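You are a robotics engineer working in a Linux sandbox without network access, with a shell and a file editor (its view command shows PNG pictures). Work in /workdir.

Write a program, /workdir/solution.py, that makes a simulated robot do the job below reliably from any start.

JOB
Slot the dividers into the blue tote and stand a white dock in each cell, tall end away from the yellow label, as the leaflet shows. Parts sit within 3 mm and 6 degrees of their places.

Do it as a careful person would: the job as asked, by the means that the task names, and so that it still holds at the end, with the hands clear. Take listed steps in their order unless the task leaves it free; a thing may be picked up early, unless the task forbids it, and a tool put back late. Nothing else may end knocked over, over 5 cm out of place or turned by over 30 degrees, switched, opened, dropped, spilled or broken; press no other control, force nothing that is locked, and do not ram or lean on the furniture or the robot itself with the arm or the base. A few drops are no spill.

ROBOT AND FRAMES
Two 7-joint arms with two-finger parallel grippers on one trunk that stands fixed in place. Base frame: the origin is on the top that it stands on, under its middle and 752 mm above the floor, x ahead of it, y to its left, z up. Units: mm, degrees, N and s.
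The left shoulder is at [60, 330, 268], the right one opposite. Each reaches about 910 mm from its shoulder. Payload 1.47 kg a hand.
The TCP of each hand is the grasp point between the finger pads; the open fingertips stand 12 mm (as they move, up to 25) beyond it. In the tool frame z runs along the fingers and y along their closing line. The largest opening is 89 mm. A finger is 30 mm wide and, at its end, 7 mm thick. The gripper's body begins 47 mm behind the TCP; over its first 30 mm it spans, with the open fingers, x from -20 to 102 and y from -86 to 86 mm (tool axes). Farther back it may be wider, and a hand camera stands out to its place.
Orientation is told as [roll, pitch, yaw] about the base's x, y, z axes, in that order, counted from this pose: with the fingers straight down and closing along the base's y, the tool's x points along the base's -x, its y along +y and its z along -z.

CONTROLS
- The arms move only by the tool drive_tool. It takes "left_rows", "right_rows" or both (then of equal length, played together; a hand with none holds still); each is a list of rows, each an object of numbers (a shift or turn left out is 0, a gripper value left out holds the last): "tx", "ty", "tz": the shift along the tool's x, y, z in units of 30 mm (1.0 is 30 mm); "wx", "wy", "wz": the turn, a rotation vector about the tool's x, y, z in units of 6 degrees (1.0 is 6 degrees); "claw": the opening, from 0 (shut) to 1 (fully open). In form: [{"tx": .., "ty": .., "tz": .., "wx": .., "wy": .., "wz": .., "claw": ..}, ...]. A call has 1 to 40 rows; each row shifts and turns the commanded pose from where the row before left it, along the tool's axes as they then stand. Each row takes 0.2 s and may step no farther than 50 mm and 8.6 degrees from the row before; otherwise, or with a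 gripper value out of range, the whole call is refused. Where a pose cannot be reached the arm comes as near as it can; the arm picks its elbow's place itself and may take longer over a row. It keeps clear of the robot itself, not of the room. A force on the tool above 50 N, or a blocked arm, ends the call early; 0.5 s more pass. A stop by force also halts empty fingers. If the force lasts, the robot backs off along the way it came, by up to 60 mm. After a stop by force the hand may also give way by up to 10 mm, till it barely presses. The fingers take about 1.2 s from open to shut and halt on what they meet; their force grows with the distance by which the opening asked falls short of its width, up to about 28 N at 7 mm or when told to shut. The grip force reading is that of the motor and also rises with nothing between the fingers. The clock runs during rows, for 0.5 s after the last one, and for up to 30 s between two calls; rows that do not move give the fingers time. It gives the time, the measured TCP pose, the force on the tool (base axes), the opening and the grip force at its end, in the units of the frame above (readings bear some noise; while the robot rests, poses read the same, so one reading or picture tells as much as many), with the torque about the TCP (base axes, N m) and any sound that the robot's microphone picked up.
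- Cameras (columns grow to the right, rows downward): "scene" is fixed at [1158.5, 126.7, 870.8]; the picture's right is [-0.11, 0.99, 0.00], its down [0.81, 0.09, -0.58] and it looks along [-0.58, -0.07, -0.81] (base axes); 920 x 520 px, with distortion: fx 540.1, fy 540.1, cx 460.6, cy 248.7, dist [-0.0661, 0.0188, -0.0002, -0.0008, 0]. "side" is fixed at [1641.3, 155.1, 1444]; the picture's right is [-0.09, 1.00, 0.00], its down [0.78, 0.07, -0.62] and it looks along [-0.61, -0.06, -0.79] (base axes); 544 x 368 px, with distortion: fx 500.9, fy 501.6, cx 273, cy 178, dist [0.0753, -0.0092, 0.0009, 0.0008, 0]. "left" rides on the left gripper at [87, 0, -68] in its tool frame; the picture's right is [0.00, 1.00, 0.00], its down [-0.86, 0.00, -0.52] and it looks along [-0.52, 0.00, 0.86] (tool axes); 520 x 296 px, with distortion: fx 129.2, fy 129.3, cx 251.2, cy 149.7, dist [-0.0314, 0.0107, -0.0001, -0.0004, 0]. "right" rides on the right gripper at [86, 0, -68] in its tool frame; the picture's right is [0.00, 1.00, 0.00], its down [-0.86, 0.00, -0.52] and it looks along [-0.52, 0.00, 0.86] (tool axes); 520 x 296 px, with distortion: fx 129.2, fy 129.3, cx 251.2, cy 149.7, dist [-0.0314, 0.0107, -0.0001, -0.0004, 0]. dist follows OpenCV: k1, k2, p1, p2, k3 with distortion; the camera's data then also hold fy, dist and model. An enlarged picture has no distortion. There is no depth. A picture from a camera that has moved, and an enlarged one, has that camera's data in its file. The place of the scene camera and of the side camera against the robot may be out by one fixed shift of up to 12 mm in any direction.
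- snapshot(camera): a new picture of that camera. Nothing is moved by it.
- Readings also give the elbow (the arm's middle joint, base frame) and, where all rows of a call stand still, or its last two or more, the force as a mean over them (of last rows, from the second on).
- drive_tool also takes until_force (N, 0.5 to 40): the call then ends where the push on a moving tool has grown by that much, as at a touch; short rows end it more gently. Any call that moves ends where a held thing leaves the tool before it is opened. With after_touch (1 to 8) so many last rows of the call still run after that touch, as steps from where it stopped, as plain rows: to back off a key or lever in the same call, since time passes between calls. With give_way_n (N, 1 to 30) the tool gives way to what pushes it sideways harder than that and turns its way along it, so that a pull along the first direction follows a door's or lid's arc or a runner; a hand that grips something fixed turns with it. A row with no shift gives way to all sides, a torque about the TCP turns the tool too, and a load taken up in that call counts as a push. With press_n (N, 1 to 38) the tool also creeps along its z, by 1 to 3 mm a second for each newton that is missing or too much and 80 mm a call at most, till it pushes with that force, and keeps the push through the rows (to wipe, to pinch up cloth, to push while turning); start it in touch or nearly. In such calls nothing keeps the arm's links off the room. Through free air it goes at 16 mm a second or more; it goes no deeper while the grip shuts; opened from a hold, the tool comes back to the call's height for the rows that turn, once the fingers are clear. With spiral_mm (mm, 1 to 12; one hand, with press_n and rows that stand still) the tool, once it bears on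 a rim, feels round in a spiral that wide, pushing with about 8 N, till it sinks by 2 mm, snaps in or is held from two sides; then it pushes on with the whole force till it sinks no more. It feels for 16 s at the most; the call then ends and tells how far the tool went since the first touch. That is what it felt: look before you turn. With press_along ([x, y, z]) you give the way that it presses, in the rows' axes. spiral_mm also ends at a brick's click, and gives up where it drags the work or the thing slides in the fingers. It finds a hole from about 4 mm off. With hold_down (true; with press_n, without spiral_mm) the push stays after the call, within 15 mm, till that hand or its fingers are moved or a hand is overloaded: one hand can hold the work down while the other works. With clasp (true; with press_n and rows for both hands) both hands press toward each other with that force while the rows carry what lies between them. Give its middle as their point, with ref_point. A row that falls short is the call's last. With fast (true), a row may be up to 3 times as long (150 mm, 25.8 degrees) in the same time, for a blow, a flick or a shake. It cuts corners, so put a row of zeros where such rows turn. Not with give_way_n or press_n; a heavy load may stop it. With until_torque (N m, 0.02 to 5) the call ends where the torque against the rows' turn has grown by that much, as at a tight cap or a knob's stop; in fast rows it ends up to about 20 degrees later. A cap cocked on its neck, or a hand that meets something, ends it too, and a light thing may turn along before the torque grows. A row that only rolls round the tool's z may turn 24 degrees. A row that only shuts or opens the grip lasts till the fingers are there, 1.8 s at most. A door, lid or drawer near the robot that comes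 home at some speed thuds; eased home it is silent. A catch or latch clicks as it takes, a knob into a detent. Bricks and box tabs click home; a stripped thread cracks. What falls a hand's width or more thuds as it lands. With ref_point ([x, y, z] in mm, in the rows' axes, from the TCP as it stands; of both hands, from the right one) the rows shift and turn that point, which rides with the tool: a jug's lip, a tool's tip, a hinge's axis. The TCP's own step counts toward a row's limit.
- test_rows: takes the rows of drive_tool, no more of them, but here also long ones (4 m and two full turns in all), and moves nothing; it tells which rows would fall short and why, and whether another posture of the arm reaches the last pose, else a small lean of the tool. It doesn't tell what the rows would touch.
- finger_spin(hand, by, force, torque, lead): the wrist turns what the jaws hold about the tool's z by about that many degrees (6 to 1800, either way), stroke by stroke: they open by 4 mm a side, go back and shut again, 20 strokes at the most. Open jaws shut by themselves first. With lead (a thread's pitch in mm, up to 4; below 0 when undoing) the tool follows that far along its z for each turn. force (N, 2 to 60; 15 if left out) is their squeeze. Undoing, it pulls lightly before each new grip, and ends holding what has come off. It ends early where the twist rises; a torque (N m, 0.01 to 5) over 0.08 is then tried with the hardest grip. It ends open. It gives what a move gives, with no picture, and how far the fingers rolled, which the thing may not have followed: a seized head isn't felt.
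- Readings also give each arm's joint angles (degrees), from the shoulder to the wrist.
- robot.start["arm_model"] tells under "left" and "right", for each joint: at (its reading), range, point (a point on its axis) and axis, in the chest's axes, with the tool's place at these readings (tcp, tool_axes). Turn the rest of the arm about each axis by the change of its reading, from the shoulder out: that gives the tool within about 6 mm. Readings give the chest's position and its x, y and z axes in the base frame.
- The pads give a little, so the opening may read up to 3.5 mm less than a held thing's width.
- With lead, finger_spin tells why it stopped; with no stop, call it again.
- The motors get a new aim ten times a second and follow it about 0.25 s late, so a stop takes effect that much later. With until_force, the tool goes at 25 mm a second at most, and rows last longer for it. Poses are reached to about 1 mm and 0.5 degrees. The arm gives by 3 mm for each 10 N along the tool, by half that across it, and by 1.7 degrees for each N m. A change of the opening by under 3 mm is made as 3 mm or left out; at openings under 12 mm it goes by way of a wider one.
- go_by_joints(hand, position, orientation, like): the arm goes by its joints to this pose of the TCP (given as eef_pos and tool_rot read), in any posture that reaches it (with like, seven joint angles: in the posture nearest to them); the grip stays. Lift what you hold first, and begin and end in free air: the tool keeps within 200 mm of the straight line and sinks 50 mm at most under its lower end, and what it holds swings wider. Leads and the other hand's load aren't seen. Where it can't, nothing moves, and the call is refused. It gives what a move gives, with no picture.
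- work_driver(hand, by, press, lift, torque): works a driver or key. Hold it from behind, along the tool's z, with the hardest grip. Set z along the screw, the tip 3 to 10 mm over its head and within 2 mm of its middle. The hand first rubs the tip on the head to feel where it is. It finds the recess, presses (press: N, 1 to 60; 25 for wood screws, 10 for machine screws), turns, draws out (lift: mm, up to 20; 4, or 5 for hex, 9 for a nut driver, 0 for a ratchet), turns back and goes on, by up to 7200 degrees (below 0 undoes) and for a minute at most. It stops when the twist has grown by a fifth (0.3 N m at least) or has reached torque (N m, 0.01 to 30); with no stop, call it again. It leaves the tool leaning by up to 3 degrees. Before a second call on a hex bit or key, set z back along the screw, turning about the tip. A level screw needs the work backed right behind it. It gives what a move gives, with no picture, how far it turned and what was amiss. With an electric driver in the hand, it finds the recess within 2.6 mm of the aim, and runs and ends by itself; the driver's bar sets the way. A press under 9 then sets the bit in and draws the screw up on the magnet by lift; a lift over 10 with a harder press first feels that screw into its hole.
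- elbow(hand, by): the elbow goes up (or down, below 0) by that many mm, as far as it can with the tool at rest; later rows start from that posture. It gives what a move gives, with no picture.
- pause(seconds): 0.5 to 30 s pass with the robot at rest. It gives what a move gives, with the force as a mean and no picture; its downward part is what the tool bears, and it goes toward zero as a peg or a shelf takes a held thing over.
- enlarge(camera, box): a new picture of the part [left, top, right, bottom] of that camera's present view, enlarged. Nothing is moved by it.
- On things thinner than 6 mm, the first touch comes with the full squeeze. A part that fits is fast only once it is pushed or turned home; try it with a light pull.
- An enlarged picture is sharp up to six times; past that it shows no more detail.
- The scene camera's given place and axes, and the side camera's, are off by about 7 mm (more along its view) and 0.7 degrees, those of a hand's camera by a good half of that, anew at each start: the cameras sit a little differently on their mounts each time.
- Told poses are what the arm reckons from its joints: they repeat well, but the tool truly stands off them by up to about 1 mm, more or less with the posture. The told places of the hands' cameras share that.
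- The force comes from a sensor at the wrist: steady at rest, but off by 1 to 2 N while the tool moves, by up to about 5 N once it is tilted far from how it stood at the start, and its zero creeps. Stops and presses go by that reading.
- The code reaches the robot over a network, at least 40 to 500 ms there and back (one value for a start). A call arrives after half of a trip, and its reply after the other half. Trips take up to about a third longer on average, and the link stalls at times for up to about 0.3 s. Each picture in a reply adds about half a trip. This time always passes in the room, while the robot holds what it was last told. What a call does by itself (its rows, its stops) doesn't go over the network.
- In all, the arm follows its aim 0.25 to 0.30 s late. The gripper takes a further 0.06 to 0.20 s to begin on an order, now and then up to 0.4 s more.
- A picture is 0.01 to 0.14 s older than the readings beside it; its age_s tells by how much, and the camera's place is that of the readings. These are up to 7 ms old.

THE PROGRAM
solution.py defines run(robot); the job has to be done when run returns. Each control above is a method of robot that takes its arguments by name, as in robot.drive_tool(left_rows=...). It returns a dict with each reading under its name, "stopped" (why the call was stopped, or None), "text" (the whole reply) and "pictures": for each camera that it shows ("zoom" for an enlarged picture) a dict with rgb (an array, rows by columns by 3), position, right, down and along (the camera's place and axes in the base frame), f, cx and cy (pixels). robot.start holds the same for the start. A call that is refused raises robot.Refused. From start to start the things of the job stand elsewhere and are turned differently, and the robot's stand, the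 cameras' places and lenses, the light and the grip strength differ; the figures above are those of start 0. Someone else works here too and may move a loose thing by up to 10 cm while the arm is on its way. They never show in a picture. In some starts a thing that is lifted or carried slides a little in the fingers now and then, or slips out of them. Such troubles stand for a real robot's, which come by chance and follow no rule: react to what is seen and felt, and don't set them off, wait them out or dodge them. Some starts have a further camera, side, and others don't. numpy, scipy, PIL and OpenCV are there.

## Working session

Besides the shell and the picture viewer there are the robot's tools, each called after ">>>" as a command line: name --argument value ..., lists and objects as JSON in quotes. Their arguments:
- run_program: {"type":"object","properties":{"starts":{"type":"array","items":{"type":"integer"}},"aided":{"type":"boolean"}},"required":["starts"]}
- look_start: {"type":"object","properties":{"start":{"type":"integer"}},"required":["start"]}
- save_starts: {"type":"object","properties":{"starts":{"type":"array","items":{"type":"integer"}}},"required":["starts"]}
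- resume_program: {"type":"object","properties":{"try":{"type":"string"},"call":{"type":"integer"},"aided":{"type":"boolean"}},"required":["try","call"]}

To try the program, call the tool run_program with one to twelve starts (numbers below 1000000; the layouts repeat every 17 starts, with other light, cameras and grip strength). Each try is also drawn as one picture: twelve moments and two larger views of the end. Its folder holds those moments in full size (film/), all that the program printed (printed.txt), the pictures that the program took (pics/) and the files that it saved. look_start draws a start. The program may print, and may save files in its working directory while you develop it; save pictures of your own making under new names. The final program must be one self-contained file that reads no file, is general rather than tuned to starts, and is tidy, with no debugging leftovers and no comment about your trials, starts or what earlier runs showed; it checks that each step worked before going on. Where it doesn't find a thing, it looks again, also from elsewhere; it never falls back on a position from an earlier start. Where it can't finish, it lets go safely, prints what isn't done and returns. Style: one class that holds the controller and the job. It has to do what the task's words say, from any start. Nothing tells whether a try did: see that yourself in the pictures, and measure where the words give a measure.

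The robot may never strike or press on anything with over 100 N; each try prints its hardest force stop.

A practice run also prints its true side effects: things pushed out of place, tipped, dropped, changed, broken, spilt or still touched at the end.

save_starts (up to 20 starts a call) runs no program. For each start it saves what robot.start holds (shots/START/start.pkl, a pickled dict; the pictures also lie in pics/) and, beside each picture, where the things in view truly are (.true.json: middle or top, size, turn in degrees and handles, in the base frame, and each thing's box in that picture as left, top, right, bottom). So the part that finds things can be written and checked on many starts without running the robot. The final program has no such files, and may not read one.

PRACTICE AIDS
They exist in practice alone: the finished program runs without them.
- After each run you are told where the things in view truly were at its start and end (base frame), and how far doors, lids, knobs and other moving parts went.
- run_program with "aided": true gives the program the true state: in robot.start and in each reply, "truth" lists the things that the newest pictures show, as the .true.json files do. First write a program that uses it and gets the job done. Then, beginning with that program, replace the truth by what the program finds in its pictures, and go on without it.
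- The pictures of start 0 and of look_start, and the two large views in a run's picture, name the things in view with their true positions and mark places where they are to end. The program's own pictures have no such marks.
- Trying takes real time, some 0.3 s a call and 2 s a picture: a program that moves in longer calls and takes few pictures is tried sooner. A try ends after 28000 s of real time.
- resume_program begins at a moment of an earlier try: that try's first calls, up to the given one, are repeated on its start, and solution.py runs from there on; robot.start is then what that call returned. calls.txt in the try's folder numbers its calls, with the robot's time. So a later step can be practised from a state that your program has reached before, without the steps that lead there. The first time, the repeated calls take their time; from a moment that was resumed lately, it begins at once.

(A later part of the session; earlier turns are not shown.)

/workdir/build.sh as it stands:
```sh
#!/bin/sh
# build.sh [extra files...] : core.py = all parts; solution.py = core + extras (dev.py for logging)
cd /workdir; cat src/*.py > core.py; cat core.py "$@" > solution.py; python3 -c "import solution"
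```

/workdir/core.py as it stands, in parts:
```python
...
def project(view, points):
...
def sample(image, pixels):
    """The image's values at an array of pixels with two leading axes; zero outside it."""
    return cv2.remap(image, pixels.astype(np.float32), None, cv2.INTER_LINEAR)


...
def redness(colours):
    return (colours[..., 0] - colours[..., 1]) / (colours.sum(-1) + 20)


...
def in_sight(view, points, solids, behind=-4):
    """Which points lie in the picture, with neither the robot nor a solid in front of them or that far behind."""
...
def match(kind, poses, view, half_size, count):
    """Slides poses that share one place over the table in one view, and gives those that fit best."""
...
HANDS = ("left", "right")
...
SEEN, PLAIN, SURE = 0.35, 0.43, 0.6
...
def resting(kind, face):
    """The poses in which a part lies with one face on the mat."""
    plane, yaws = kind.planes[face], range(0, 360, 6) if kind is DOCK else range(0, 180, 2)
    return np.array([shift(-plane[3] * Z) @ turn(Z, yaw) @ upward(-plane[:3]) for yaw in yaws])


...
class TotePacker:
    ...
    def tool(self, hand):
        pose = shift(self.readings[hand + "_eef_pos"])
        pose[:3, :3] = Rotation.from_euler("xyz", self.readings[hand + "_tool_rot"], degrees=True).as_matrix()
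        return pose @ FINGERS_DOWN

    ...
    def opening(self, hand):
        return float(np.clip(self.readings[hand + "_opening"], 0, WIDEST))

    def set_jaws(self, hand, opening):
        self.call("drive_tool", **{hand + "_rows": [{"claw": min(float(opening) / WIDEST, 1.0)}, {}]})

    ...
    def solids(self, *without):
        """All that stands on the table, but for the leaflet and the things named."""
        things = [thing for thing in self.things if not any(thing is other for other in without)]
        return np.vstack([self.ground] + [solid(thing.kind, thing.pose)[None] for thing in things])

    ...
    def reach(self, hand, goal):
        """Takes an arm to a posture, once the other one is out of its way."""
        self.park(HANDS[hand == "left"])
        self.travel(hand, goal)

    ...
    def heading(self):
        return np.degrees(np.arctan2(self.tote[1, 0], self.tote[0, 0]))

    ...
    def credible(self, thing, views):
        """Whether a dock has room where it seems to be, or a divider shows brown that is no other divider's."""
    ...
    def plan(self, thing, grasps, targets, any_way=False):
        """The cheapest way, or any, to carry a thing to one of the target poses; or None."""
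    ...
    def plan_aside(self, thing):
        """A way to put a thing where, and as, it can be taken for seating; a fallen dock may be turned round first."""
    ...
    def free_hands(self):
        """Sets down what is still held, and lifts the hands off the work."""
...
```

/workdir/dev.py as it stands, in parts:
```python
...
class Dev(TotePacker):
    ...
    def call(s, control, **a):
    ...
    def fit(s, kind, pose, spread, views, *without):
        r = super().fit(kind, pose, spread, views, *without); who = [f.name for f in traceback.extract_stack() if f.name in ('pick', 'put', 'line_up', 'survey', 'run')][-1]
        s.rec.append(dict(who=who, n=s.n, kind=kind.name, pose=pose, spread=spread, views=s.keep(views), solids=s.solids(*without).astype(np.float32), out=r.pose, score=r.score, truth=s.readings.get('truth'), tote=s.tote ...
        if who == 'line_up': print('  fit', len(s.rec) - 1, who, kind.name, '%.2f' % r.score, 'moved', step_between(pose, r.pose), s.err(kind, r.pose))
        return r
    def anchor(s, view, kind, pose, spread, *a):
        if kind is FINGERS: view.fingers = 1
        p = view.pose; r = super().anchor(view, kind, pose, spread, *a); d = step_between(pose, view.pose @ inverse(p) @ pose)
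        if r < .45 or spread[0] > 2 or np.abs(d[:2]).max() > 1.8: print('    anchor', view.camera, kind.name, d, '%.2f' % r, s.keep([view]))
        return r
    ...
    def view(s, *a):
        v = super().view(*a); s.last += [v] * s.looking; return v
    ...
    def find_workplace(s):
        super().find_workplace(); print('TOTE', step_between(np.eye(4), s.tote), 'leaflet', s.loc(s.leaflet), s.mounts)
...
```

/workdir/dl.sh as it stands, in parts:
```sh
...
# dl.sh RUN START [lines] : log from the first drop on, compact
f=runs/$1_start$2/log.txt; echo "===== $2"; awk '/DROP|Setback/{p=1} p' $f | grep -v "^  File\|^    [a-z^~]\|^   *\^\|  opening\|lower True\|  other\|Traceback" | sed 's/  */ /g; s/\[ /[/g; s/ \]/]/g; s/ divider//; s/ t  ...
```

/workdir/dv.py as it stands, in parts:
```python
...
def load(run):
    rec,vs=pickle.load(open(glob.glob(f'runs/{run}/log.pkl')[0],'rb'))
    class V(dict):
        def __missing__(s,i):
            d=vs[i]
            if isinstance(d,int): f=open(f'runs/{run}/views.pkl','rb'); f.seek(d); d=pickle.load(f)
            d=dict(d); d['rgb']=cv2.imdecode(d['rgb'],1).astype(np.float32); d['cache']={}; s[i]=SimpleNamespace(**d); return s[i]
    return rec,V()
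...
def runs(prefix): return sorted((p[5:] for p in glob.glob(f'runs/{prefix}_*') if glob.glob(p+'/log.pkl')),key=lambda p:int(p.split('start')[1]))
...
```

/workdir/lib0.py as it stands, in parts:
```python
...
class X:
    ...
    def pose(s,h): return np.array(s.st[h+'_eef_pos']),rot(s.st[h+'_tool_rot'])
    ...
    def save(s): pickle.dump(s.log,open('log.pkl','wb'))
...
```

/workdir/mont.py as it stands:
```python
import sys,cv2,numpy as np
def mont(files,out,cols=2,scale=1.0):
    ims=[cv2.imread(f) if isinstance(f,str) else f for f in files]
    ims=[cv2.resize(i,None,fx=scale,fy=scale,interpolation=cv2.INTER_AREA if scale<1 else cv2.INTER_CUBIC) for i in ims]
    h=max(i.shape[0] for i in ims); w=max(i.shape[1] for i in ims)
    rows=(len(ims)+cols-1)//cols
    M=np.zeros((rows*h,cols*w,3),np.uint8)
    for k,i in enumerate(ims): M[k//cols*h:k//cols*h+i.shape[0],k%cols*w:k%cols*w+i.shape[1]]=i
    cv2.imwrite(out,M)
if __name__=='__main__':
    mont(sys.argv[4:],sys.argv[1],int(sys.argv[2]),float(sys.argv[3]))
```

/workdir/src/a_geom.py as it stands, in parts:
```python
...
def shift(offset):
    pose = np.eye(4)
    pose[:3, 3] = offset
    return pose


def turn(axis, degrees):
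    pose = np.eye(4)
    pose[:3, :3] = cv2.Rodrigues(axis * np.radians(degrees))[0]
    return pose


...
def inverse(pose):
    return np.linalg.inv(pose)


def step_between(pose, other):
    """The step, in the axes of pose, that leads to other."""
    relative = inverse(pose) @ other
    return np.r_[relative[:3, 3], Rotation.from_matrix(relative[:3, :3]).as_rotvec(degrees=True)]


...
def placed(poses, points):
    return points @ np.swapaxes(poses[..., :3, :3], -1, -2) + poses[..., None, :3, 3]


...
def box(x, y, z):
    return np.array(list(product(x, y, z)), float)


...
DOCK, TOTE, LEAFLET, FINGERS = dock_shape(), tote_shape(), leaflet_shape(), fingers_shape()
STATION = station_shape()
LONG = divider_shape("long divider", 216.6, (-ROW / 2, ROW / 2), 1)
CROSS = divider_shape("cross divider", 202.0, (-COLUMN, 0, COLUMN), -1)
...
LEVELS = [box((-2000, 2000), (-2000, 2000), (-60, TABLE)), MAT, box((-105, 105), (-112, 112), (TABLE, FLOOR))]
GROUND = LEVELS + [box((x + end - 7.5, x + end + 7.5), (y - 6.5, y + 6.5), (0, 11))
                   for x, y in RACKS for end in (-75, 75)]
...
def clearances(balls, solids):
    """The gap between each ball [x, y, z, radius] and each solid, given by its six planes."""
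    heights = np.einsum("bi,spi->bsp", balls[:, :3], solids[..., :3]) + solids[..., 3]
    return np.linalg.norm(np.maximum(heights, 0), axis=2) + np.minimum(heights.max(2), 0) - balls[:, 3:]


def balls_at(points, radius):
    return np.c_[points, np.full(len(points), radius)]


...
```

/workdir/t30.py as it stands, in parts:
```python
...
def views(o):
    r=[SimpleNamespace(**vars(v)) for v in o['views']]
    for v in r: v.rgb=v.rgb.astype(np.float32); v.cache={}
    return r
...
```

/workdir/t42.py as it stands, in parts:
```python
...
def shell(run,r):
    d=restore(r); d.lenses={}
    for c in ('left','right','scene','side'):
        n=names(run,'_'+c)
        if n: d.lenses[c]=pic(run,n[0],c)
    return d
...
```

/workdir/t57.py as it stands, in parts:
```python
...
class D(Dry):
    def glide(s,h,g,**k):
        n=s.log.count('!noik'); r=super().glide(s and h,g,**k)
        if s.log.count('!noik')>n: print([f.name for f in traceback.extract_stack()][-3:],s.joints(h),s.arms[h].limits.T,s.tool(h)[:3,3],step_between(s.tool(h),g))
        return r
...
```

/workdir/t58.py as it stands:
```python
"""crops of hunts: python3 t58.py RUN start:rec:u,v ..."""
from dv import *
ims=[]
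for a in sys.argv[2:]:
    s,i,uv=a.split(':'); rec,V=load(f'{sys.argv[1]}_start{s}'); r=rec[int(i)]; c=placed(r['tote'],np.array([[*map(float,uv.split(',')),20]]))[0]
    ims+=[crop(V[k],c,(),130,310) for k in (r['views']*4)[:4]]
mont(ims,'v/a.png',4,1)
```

```bash
cd /workdir && cat x5.py; grep -h -A3 "^PICK.*lean [0-9] w \(3[34]\|2[0-9]\)\.[0-9]" runs/03[13]_*/log.txt | sed 's/  */ /g; s/\[ /[/g; s/ \]/]/g; s/ t [0-9.]* real.*//; s/moved.*ERR/ERR/' | cut -c1-130
```

```text
def run(robot):
    sys.stdout = open('log.txt', 'w', buffering=1); d = Dev(robot); out=[]
    try:
        d.free_hands(); d.find_workplace(); d.find_parts([d.tote[:3,3]]); place=d.open_places()[0]; plan=d.plan_next(place); hand,thing,hold=plan.hand,plan.thing,plan.hold
        d.reach(hand, plan.taking.behind); F=lambda: np.array(d.readings[hand+'_wrist_force'])
        for pre,draw in [(12,13),(12,10),(12,15)]*3+[(12,18)]*2:
            d.set_jaws(hand, 70); views=[d.view(hand, placed(thing.pose, 1.3 * thing.kind.corners))]; thing.pose=d.recognise(thing, level_spread(thing.pose, 5, 3), views).pose
            start=thing.pose@hold.start; d.set_jaws(hand,hold.opening); d.glide(hand,start@shift(-53*Z)); d.glide(hand,start,pace=4,force=6); d.set_jaws(hand,pre); f1=F()
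            d.glide(hand,start@shift(-draw*Z),pace=1.5); d.set_jaws(hand,0); f2=F(); o=d.opening(hand); end=d.tool(hand); d.glide(hand,shift(30*Z)@end); d.view(hand)
            T=min((t for t in d.readings['truth'] if 'divider' in t['name'] and 5<t['tilt']<175),key=lambda t:np.linalg.norm(t['centre']-d.tool(hand)[:3,3]))
            out.append(f"{pre} {draw} {d.loc(thing.pose)[:3]} {f1} {f2} open {o} {d.opening(hand)} tips at {step_between(d.tool(hand),shift(T['centre']))[2]-fingertip(2.4):.1f} tilt {T['tilt']}")
            if d.opening(hand)<1: break
            back=shift((d.tote[:3,3]-T['centre'])*[1,1,0]); start=back@start; d.glide(hand,back@shift(Z)@end,force=4); d.set_jaws(hand,14); d.glide(hand,d.tool(hand)@shift(6*Z),force=4); d.set_jaws(hand,50); d.glide(hand,start@shift(-HOVER*Z))
    except Exception: traceback.print_exc(file=sys.__stdout__)
    sys.stdout = sys.__stdout__; print(*out,sep='\n')
PICK 91 long divider left cost 0.0 8.8 0.0 [-51.7 0.6 5.1 -76.5 -56.7 56.7] -> [0. -60. 40.6 0.] lean 0 w 34.00011771109935
 fit 195 pick long divider 0.83 alt 0.83 ERR [0.2 -1.6 0.4] yaw 0.3 tilt 90/90
 opening 33.9
 anchor side tote [0.2 0. -0.1 -0.1 -0. 0.1] 0.44 [29]
--
PICK 103 long divider left cost 0.0 8.5 0.0 [-39.1 -2.2 5.2 77.8 53.8 53.9] -> [-0. -60. 40.6 127.3] lean 0 w 34.00020722088499
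 fit 189 pick long divider 0.81 alt 0.81 ERR [0.4 -0.2 0.5] yaw 0.4 tilt 90/90
 forget long divider [-38.8 -2.1 5.2 77.8 53.8 53.8]
Setback: a long divider could not be gripped.
--
PICK 128 long divider left cost 0.0 8.6 0.0 [-42.2 -1. 5.2 78.4 52.7 52.7] -> [-0. -60. 40.6 127.3] lean 0 w 34.00015941238964
 fit 233 pick long divider 0.81 alt 0.81 ERR [-0.3 -0.7 0.5] yaw -0.1 tilt 90/90
 opening 34.0
 fit 234 line_up long divider 0.79 ERR [0.4 -0.1 0.3] yaw 0.4 tilt 90/90
--
PICK 69 long divider left cost 0.0 8.7 0.0 [-41.9 -1.5 5.1 -78.3 -52.9 52.8] -> [0. 0. 40.6 -0.] lean 0 w 34.000566128775475
 fit 187 pick long divider 0.84 alt 0.84 ERR [-0.3 0.6 0.4] yaw -0.3 tilt 90/90
 stop 77 drive_tool stopped in row 12 (left hand): the held thing left the tool; [-0.3 -0.1 0.]
 forget long divider [-41.3 -0.5 5.2 -78.3 -52.8 52.8]
--
PICK 93 long divider left cost 0.0 8.7 0.0 [-38.7 2. 5.2 -78.7 -52. 52.] -> [0. 0. 40.6 -0.] lean 0 w 34.00054409740104
 fit 231 pick long divider 0.83 alt 0.83 ERR [-0. -0.8 0.4] yaw -0.6 tilt 90/90
 opening 34.0
 fit 232 line_up long divider 0.84 ERR [-0.9 0.6 -1.] yaw -0.2 tilt 90/90
--
PICK 150 long divider left cost 5.3 3.7 0.4 [-212.9 66.1 16.3 -129.5 -17.1 4.8] -> [0. -0. 40.6 127.3] lean 2 w 27.381984083696334
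 fit 374 pick long divider 0.76 alt 0.76 ERR [1. -0.4 0.7] yaw -0.3 tilt 131/131
 forget long divider [-213.1 66.2 16.2 -129.5 -17.1 4.8]
Setback: a long divider could not be gripped.
--
PICK 104 long divider left cost 0.0 15.1 0.0 [-35.4 -2.5 5.1 78.8 51.7 51.7] -> [0. -60. 40.6 127.3] lean 0 w 34.00025161758128
 fit 191 pick long divider 0.80 alt 0.80 ERR [0.3 -1.5 0.2] yaw -0.3 tilt 90/90
 stop 111 drive_tool stopped in row 2 (left hand): the held thing left the tool; [0.2 0.3 1.5]
 forget long divider [-35.1 -2.8 5.2 78.8 51.6 51.6]
--
PICK 129 long divider left cost 0.0 15.2 0.0 [-26.1 -5. 5.1 79.6 49.9 49.9] -> [0. -60. 40.6 127.3] lean 0 w 34.000170678777906
 fit 240 pick long divider 0.79 alt 0.79 ERR [0.4 -1.2 0.2] yaw 0.3 tilt 90/90
 forget long divider [-25.9 -5.4 5.2 79.6 49.8 49.8]
Setback: a long divider could not be gripped.
--
PICK 154 long divider left cost 0.0 15.3 0.0 [-17.1 -8.6 5.1 81.1 46.3 46.3] -> [0. -60. 40.6 127.3] lean 0 w 34.00017341386021
 fit 289 pick long divider 0.79 alt 0.79 ERR [0.4 -2.2 0.2] yaw -0.4 tilt 90/90
 opening 33.8
 stop 164 drive_tool stopped in row 5 (left hand): the held thing left the tool; [0. -0.2 -0.5]
```

```bash
cd /workdir && cat > x6.py <<'E'
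DROPS=[]
def run(robot):
    sys.stdout = open('log.txt', 'w', buffering=1); d = Dev(robot); out=[]
    try:
        d.free_hands(); d.find_workplace(); d.view('scene'); get=lambda: next(t for t in d.readings['truth'] if 'divider' in t['name'] and 5<t['tilt']<175)
        P=lambda T: shift([*T['centre'][:2],d.tote[2,3]+5.2])@turn(Z,T['yaw'])@turn(X,90)
        thing=SimpleNamespace(kind=LONG,pose=P(get()),score=1); d.things=[thing]; home=thing.pose; plan=d.plan_aside(thing); hand,hold=plan.hand,plan.hold
        d.reach(hand, plan.taking.behind); F=lambda: '%.1f'%d.readings[hand+'_wrist_force'][2]
        for press,more,to in [(6,0,0),(6,0,30),(6,1.5,30),(6,-1,30),(6,1.5,0),(1.5,0,30),(1.5,0,0)]*3:
            d.view('scene'); thing.pose=P(get())
            start=thing.pose@hold.start; d.set_jaws(hand,hold.opening); d.glide(hand,start@shift(-20*Z)); d.glide(hand,start@shift(press*Z),pace=2,force=6); z=step_between(start,d.tool(hand)); f0=F()
            if more: d.call('drive_tool',**{hand+'_rows':[dict(tz=more/30),{}]})
            f1=F(); d.set_jaws(hand,to); f2=F(); o=d.opening(hand); g=d.readings[hand+'_finger_force']; d.glide(hand,shift(45*Z)@start)
            d.call('drive_tool',**{hand+'_rows':[dict(ty=1),dict(ty=-1),dict(tz=-1),dict(tz=1),{}]}); d.view('scene'); T=get(); ok=T['centre'][2]>d.tote[2,3]+30
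            out.append(f"{press} {more} {to} z {z[2:5]} F {f0} {f1} {f2} open {o} {d.opening(hand)} grip {g} tilt {T['tilt']} {'OK' if ok else 'FAIL'}")
            if ok: d.glide(hand,shift(45*Z)@home@hold.start); d.glide(hand,shift(Z)@home@hold.start,force=4)
            d.set_jaws(hand,46); d.glide(hand,shift(50*Z)@home@hold.start)
    except Exception: traceback.print_exc(file=sys.__stdout__)
    sys.stdout = sys.__stdout__; print(*out,sep='\n')
E
./build.sh dev.py x6.py
```

```text
(no output)
```

>>> resume_program --try "033_start247" --call 87 --aided true

```text
start 247: the program ran to its end; ended at 734 s after 282 calls; force stops 0; side effects: none; picture: runs/034_start247/film.png
truly, at the start (base frame, mm): long divider middle [464.0, -200.0, 21.0], turned 89.0 degrees; long divider middle [426.0, -199.0, 21.0], turned 89.0 degrees; long divider middle [388.0, -198.0, 21.0], turned 89.0 degrees; cross divider middle [473.0, 280.0, 21.0], turned 89.0 degrees; cross divider middle [435.0, 281.0, 21.0], turned 89.0 degrees; white charging dock middle [621.0, -129.0, 28.0], turned 93.0 degrees; white charging dock middle [620.0, -209.0, 28.0], turned 89.0 degrees; white charging dock middle [620.0, -330.0, 26.0], turned -44.0 degrees; white charging dock middle [533.0, -128.0, 28.0], turned 93.0 degrees; white charging dock middle [532.0, -205.0, 28.0], turned 90.0 degrees; white charging dock middle [530.0, -281.0, 28.0], turned 86.0 degrees; white charging dock middle [668.0, 210.0, 27.0], turned 97.0 degrees; white charging dock middle [651.0, 287.0, 28.0], turned -63.0 degrees; white charging dock middle [660.0, 375.0, 28.0], turned -139.0 degrees; white charging dock middle [539.0, 207.0, 28.0], turned 92.0 degrees; white charging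 dock middle [552.0, 286.0, 28.0], turned 169.0 degrees
truly, at the end (base frame, mm): long divider middle [464.0, -200.0, 21.0], turned 89.0 degrees; long divider middle [534.0, 5.0, 9.0], turned 156.0 degrees; long divider middle [534.0, 90.0, 25.0], turned 179.0 degrees; cross divider middle [473.0, 280.0, 21.0], turned 89.0 degrees; cross divider middle [435.0, 281.0, 21.0], turned 89.0 degrees; white charging dock middle [621.0, -129.0, 28.0], turned 93.0 degrees; white charging dock middle [620.0, -209.0, 28.0], turned 89.0 degrees; white charging dock middle [620.0, -330.0, 26.0], turned -44.0 degrees; white charging dock middle [533.0, -128.0, 28.0], turned 93.0 degrees; white charging dock middle [532.0, -205.0, 28.0], turned 90.0 degrees; white charging dock middle [530.0, -281.0, 28.0], turned 86.0 degrees; white charging dock middle [668.0, 210.0, 27.0], turned 96.0 degrees; white charging dock middle [651.0, 287.0, 28.0], turned -63.0 degrees; white charging dock middle [660.0, 375.0, 28.0], turned -139.0 degrees; white charging dock middle [539.0, 207.0, 28.0], turned 92.0 degrees; white charging dock middle [552.0, 286.0, 28.0], turned 169.0 degrees
6 0 0 z [ 1.9 -0.1  0.1] F 0.6 0.6 4.4 open 33.8 33.8 grip 26.3 tilt 90 OK
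6 0 30 z [ 1.9 -0.1 -0. ] F 0.5 0.5 2.0 open 33.8 33.8 grip 18.3 tilt 90 OK
6 1.5 30 z [ 1.6 -0.1 -0.2] F 0.3 3.4 4.3 open 33.8 33.8 grip 17.8 tilt 90 OK
6 -1 30 z [1.7 0.1 0.1] F 0.5 -0.3 3.6 open 30.2 30.2 grip 0.0 tilt 90 FAIL
6 1.5 0 z [2.  0.  0.1] F 0.4 2.1 4.6 open 33.8 33.8 grip 27.8 tilt 90 OK
1.5 0 30 z [ 1.2  0.  -0. ] F -0.6 -0.6 1.1 open 29.9 29.9 grip 0.2 tilt 90 FAIL
1.5 0 0 z [ 0.5 -0.   0.2] F -0.3 -0.3 4.0 open 0.0 0.0 grip 21.9 tilt 90 FAIL
6 0 0 z [ 1.8 -0.1  0.1] F 0.5 0.5 3.4 open 33.8 33.8 grip 27.6 tilt 90 OK
6 0 30 z [1.5 0.2 0. ] F 0.6 0.6 4.8 open 30.2 29.9 grip 1.2 tilt 90 FAIL
6 1.5 30 z [ 1.7 -0.1 -0.1] F 0.7 1.7 4.9 open 33.8 33.8 grip 17.2 tilt 90 OK
6 -1 30 z [ 1.7 -0.1  0.1] F 0.1 -0.5 1.9 open 33.8 33.8 grip 17.1 tilt 90 OK
6 1.5 0 z [ 1.8 -0.1  0. ] F 0.3 1.9 7.1 open 33.8 33.8 grip 27.5 tilt 90 OK
1.5 0 30 z [ 1.5  0.1 -0.1] F -0.6 -0.6 3.7 open 30.2 29.9 grip 0.1 tilt 90 FAIL
1.5 0 0 z [ 1.1 -0.1 -0.1] F -0.5 -0.5 2.9 open 33.8 33.8 grip 27.7 tilt 90 OK
6 0 0 z [1.6 0.  0.1] F 0.5 0.5 1.7 open 33.8 33.8 grip 28.3 tilt 90 OK
6 0 30 z [ 1.6  0.  -0. ] F 0.5 0.5 3.4 open 33.8 33.8 grip 17.5 tilt 90 OK
6 1.5 30 z [1.8 0.1 0.1] F 0.8 3.8 4.9 open 33.8 33.8 grip 18.0 tilt 89 OK
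6 -1 30 z [ 1.7 -0.1  0.1] F 0.4 -0.4 -0.3 open 33.8 33.8 grip 18.4 tilt 90 OK
6 1.5 0 z [1.7 0.  0. ] F 0.8 3.6 5.4 open 33.8 33.8 grip 27.6 tilt 90 OK
1.5 0 30 z [1.6 0.2 0.1] F 1.2 1.2 2.1 open 29.5 29.5 grip 0.0 tilt 90 FAIL
1.5 0 0 z [ 1.3 -0.1  0.1] F -0.3 -0.3 1.8 open 33.8 33.8 grip 28.4 tilt 90 OK
```

```bash
cd /workdir && rm -f v/a.png; cat > t59.py <<'E'
from dv import *
rec,V=load('033_start247'); last=None
for i,r in enumerate(rec):
    T=[(step_between(r['tote'],shift(t['centre']))[:3].round().tolist(),t['tilt']) for t in r['truth'] if 'long' in t['name']][1:]
    if T!=last and len(T)==2 and i<450: print(i,r['who'],r.get('n'),T); last=T
E
python3 t59.py; sed -n 154,166p runs/033_start247/calls.txt | tr '\n' ';'; python3 t58.py 033 247:288:0,0 247:383:0,0 243:316:-90,10
```

```text
0 survey 36 [([-240.0, 104.0, 17.0], 0), ([-239.0, 142.0, 17.0], 0)]
105 line_up 62 [([-240.0, 104.0, 17.0], 0), ([52.0, -1.0, 65.0], 0)]
106 line_up 67 [([-240.0, 104.0, 17.0], 0), ([52.0, 1.0, 65.0], 0)]
107 put 75 [([-240.0, 104.0, 17.0], 0), ([52.0, 1.0, 21.0], 0)]
109 survey 104 [([-35.0, -1.0, 5.0], 90), ([52.0, 1.0, 21.0], 0)]
192 survey 129 [([-26.0, -4.0, 5.0], 90), ([52.0, 1.0, 21.0], 0)]
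241 survey 154 [([-17.0, -7.0, 5.0], 90), ([53.0, -0.0, 21.0], 0)]
290 survey 179 [([-2.0, -56.0, 43.0], 88), ([52.0, 5.0, 25.0], 2)]
385 line_up 197 [([-0.0, 1.0, 70.0], 1), ([53.0, 9.0, 25.0], 2)]
386 line_up 202 [([-0.0, 1.0, 64.0], 1), ([53.0, 9.0, 25.0], 2)]
388 line_up 215 [([1.0, 4.0, 65.0], 6), ([52.0, 7.0, 25.0], 2)]
389 line_up 220 [([1.0, 2.0, 64.0], 1), ([52.0, 7.0, 25.0], 2)]
390 line_up 225 [([1.0, 1.0, 64.0], 0), ([52.0, 7.0, 25.0], 2)]
391 line_up 233 [([-0.0, 4.0, 64.0], 6), ([52.0, 7.0, 25.0], 2)]
392 line_up 238 [([1.0, 1.0, 64.0], 1), ([52.0, 7.0, 25.0], 2)]
393 line_up 243 [([-0.0, 2.0, 64.0], 1), ([52.0, 7.0, 25.0], 2)]
394 survey 264 [([1.0, 2.0, 43.0], 8), ([52.0, 6.0, 25.0], 2)]
446 line_up 278 [([-0.0, 1.0, 66.0], 0), ([52.0, 6.0, 25.0], 2)]
447 line_up 283 [([-0.0, 1.0, 65.0], 1), ([52.0, 6.0, 25.0], 2)]
448 line_up 291 [([1.0, 1.0, 64.0], 6), ([53.0, 3.0, 25.0], 2)]
449 line_up 296 [([-0.0, 2.0, 65.0], 1), ([53.0, 3.0, 25.0], 2)]
154 371.4 s enlarge;155 405.6 s go_by_joints;156 407.3 s drive_tool;157 407.8 s enlarge;158 410.1 s drive_tool;159 411.7 s drive_tool;160 418.2 s drive_tool;161 420.2 s drive_tool;162 424.0 s drive_tool;163 427.4 s go_by_joints;164 429.1 s drive_tool;165 433.8 s go_by_joints;166 436.3 s drive_tool;
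```

View /workdir/v/a.png

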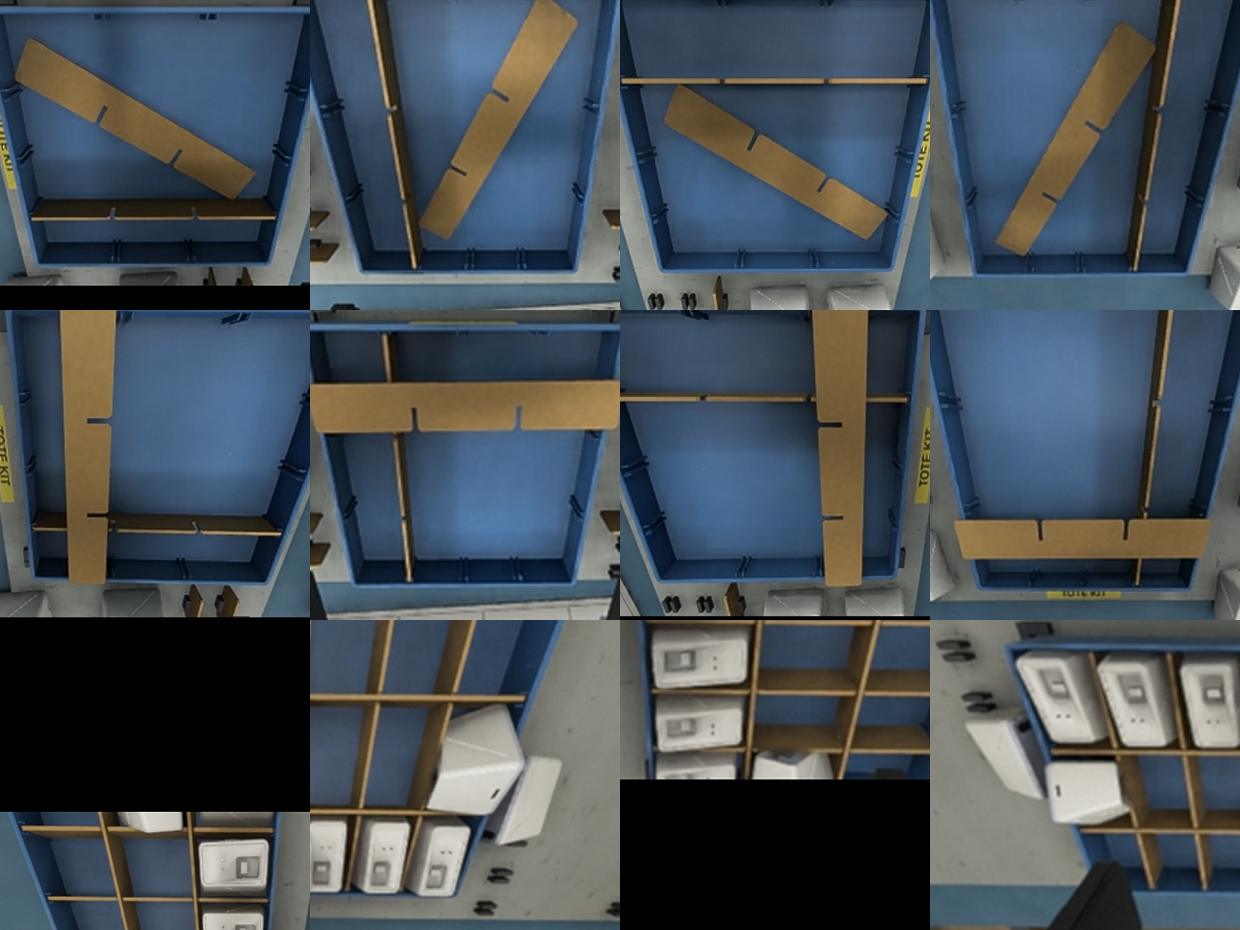

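```bash
cd /workdir && cat > t60.py <<'E'
"""does anchoring survey views on the station help?"""
from t42 import *
from multiprocessing import Pool
def job(run):
    rec,V=load(run); H=[r for r in rec if r['who']=='hunt']; H=H[:2]+[r for r in H if r['fallen']][:2]; out=[]
    for r in H:
        d=shell(run,r); views=[V[k] for k in r['views']]; near=[t for t in d.things if np.linalg.norm((t.pose[:3,3]-r['point'])[:2])<170]; row=[]
        for mode in range(2):
            if mode: pl=[d.anchor(v,STATION,d.tote,[1.5,1.5,1.5,.3,.3,.3]) for v in views if v.camera in HANDS]
            E=[]
            for t in near:
                s=d.fit(t.kind,t.pose,[3,3,3,3,3,3],views,t); T=min(r['truth'],key=lambda q:np.linalg.norm(q['centre']-s.pose[:3,3])); e=s.pose[:3,3]-T['centre']
                if np.linalg.norm(e)<15: E.append([np.linalg.norm(e[:2]),s.score*10,min(abs(np.degrees(np.arccos(np.clip(s.pose[2,2],-1,1)))-x) for x in (T['tilt'],180-T['tilt']))])
            row+=list(np.mean(E,0)) if E else [np.nan]*3
        out.append(row+[r['fallen']]); V.clear()
    out=np.array(out); print(run,np.nanmean(out[:2],0)[:6],np.nanmean(out[2:],0)[:6],flush=True)
with Pool(2) as p: p.map(job,runs('033'),1)
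E
./build.sh dev.py; python3 t60.py
```

```text
033_start238 [1.3 6.4 0.6 1.7 7.  0.2] [1.7 7.  0.3 2.  7.  0.3]
033_start239 [0.6 6.8 0.2 0.5 6.9 0.2] [1.2 6.5 0.2 0.9 6.9 0.2]
033_start240 [1.3 6.3 0.  1.2 6.4 0.1] [1.8 6.2 0.  2.1 6.5 0. ]
033_start241 [1.6 6.7 0.  1.5 7.2 0. ] [1.1 6.6 0.1 1.2 6.8 0. ]
033_start242 [0.6 7.  0.2 0.7 7.  0.2] [0.7 7.4 0.1 0.7 7.4 0.1]
033_start243 [2.7 6.3 0.9 1.2 6.8 0.4] [2.4 6.7 0.2 1.9 7.1 0.2]
033_start244 [0.9 6.5 0.1 1.  7.  0.1] [1.6 6.7 7.3 0.6 6.9 0.1]
033_start245 [0.7 6.6 0.  1.  6.6 0. ] [1.5 7.  0.7 1.6 6.9 0.8]
033_start246 [1.  6.8 0.1 1.2 7.  0.1] [2.1 6.9 0.4 2.  6.9 0.3]
033_start247 [1.2 6.6 0.3 1.7 7.  0.2] [1.4 7.3 0.  1.4 7.4 0. ]
```

```bash
cd /workdir && cat > t61.py <<'E'
"""votes of divider candidates"""
from t42 import *
from multiprocessing import Pool
def votes(d,thing,views):
    others = d.solids(*(o for o in d.things if o.kind is DOCK))[len(GROUND):]
    points=placed(thing.pose, box(np.linspace(-90, 90, 12), (0,), (-6, 6))); free = (clearances(balls_at(points, 2), others) > 0).all(1); n=np.zeros(3)
    for view in views:
        cast = redness(np.percentile(d.lenses[view.camera].rgb, 99, axis=(0, 1))); brown = redness(sample(view.rgb, project(view, points[None]))[0]) - cast>.035
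        shown = in_sight(view, points, d.solids()[len(LEVELS):]); own=free*in_sight(view, points, others, 1000)
        n+=[(shown&brown&own).sum(),(shown&~brown).sum(),(shown&brown&~own).sum()]
    return n
def job(run):
    rec,V=load(run); out=[]; c=0
    for i,r in enumerate(rec):
        if r['who']!='hunt' or not r['fallen']: continue
        j=max(k for k in range(i) if rec[k]['who']!='survey'); C=[q for q in rec[j+1:i] if 'div' in q['kind'] and q['score']>SEEN and q['spread'][0]==4]
        if not C: continue
        c+=1
        if c>4: break
        d=shell(run,r); views=[V[k] for k in r['views']]; d.things=[t for t in d.things if not any(np.allclose(t.pose,q['out']) for q in C)]
        for q in C:
            T=[t for t in r['truth'] if 'div' in t['name'] and all(np.linalg.norm(t['centre']-o.pose[:3,3])>8 for o in d.things if o.kind is not DOCK)]
            dist=min([np.linalg.norm(t['centre']-q['out'][:3,3]) for t in T]+[99])
            out.append([int(run[9:]),i,dist,q['score'],*votes(d,SimpleNamespace(pose=q['out']),views)])
        V.clear()
    return out
if __name__=='__main__':
  with Pool(2) as p: A=np.array(sum(p.map(job,runs('022')+runs('023')+runs('031')+runs('033'),1),[]))
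  np.save('v/votes.npy',A)
E
python3 t61.py; python3 - <<'E'
import numpy as np
np.set_printoptions(precision=2,suppress=True,linewidth=200)
A=np.load('/workdir/v/votes.npy'); T=A[A[:,2]<6]; F=A[(A[:,2]>25)&(A[:,3]>.43)]; h=lambda B:len({tuple(x) for x in B[:,:2]})
print(len(T),h(T),len(F),h(F))
for a,b in ((1,1),(1,.5),(1,.25),(1.5,.25),(2,.25),(1.5,.4),(2,.1)):
    f=lambda B:B[B[:,4]-a*B[:,5]-b*B[:,6]>0]; print(a,b,len(f(T)),h(f(T)),len(f(F)),h(f(F)))
print(T[(T[:,0]==242)&(T[:,1]==382)][:3])
E
```

```text
385 83 1678 85
1 1 383 83 90 29
1 0.5 383 83 90 29
1 0.25 383 83 91 29
1.5 0.25 383 83 87 28
2 0.25 377 83 82 27
1.5 0.4 383 83 87 28
2 0.1 377 83 85 27
[]
```

```bash
cd /workdir && cat > t62.py <<'E'
from t42 import *
run='033_start242'; rec,V=load(run); i=382; r=rec[i]; views=[V[k] for k in r['views']]; d=shell(run,r)
j=max(k for k in range(i) if rec[k]['who']!='survey')
for q in rec[j+1:i]:
    if 'cross' in q['kind']: P=inverse(d.tote)@q['out']; print('%.2f'%q['score'],P[:3,3],P[:3,0],P[:3,2])
frame=shift([*r['point'][:2], d.tote[2, 3]]) @ turn(Z, d.heading())
for v in views[:4]: print([np.r_[step_between(d.tote,p)[[0,1,5]]].round().astype(int).tolist() for p in match(CROSS,frame@resting(CROSS,4),v,220,30)])
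s=d.fit(CROSS,d.tote@shift([1,1,37]),[2]*6,views); print(s.score,step_between(d.tote,s.pose),d.credible(s,views))
E
python3 t62.py | uniq | cut -c1-420 | awk 'NR%3==0 || NR>48'
```

```text
0.59 [52.3  5.4 21. ] [-0.  1.  0.] [-0. -0.  1.]
0.58 [52.3 -3.2 21. ] [-0.  1.  0.] [-0. -0.  1.]
0.27 [-0.8 10.8 21. ] [ 1.  0. -0.] [ 0. -0.  1.]
0.60 [-50.6   5.8  21. ] [-0.  1. -0.] [0. 0. 1.]
0.59 [52.3  5.3 21. ] [-0.  1.  0.] [-0. -0.  1.]
0.60 [-50.6   5.2  21. ] [-0.  1.  0.] [-0.  0. -1.]
0.59 [52.3  5.4 21. ] [-0.  1.  0.] [-0. -0.  1.]
0.55 [ -59.2 -123.     1.5] [1. 0. 0.] [-0.   1.  -0.1]
0.23 [-118.5 -223.8    9. ] [-1.  0. -0.] [-0.   1.   0.1]
0.63 [ -59.  -123.6   -0. ] [1. 0. 0.] [-0.   1.  -0.3]
0.59 [ 1.   5.2 21. ] [-0.  1.  0.] [ 0. -0.  1.]
0.59 [52.3  5.3 21. ] [-0.  1.  0.] [ 0.  0. -1.]
0.76 [ -58.  -124.5    2.1] [1. 0. 0.] [ 0.  -0.9  0.4]
0.58 [ 1.  -3.3 21. ] [0. 1. 0.] [ 0.  0. -1.]
0.58 [52.3 -2.9 21. ] [-0.  1.  0.] [-0. -0.  1.]
0.61 [   3.7 -125.4   -4.2] [ 1. -0.  0.] [ 0.   1.  -0.2]
[[-49, 5, 90], [4, -5, 90], [57, 4, 90], [-48, -23, 90], [4, -23, 90], [59, -23, 92], [-82, -123, 2], [6, 36, 88], [-49, 37, 90], [59, 36, 88], [-126, -123, 2], [-21, -118, 178], [-113, -194, 178], [-22, 2, 0], [-79, -194, 178], [-58, -194, 178], [-20, 122, 2], [-49, -66, 90], [60, -67, 92], [6, -69, 92], [60, 69, 88], [6, 70, 88], [-112, -22, 92], [-129, 140, 178], [-46, 70, 88], [-21, 139, 178], [-89, 139, 178], [-
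[[4, 8, 0], [19, 8, 2], [-51, 1, 90], [-50, 22, 90], [-47, -27, 92], [5, -27, 92], [58, -6, 92], [55, 10, 90], [57, -30, 92], [16, -118, 0], [-1, 128, 0], [-50, 127, 0], [52, -119, 2], [-177, 128, 0], [-158, 128, 0], [-124, 128, 0], [-77, 128, 0], [-69, -119, 178], [79, 9, 2], [-110, 24, 92], [-110, -31, 92], [-51, -67, 90], [5, -67, 92], [59, -69, 92], [-128, -161, 0], [-36, -162, 0], [-109, -161, 0], [-75, -161, 0]
[[-50, 4, 90], [1, 8, 90], [54, -4, 90], [54, 11, 90], [2, 35, 90], [-51, 38, 90], [-27, 1, 0], [-65, -195, 2], [53, 40, 90], [-94, -195, 2], [-239, -25, 90], [-239, 38, 90], [-37, 192, 174], [-238, -3, 90], [-9, -118, 2], [-115, -195, 2], [-41, -122, 0], [-81, -124, 178], [-238, 15, 90], [-62, -124, 178], [-52, 71, 92], [-33, 137, 2], [53, -68, 90], [-106, -125, 178], [-136, -124, 178], [-138, 137, 2], [53, 68, 90],
[[4, -5, 0], [-50, -6, 90], [-50, 10, 90], [47, -5, 0], [-50, 28, 90], [59, 24, 88], [6, 49, 88], [59, 45, 88], [4, 119, 0], [78, -8, 178], [-20, 119, 0], [117, 10, 92], [-110, -10, 88], [-47, 68, 88], [60, 69, 88], [6, 70, 88], [56, -50, 90], [-33, 163, 0], [-110, 24, 88], [-67, 163, 0], [-101, 163, 0], [-49, 163, 0], [-120, 163, 0], [-83, 163, 0], [-108, 44, 88], [56, -68, 90], [118, -34, 92], [25, 163, 0], [119, -
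0.7032945088118454 [ 0.9  1.3 37.1  0.9 -0.1  0.3] True
```

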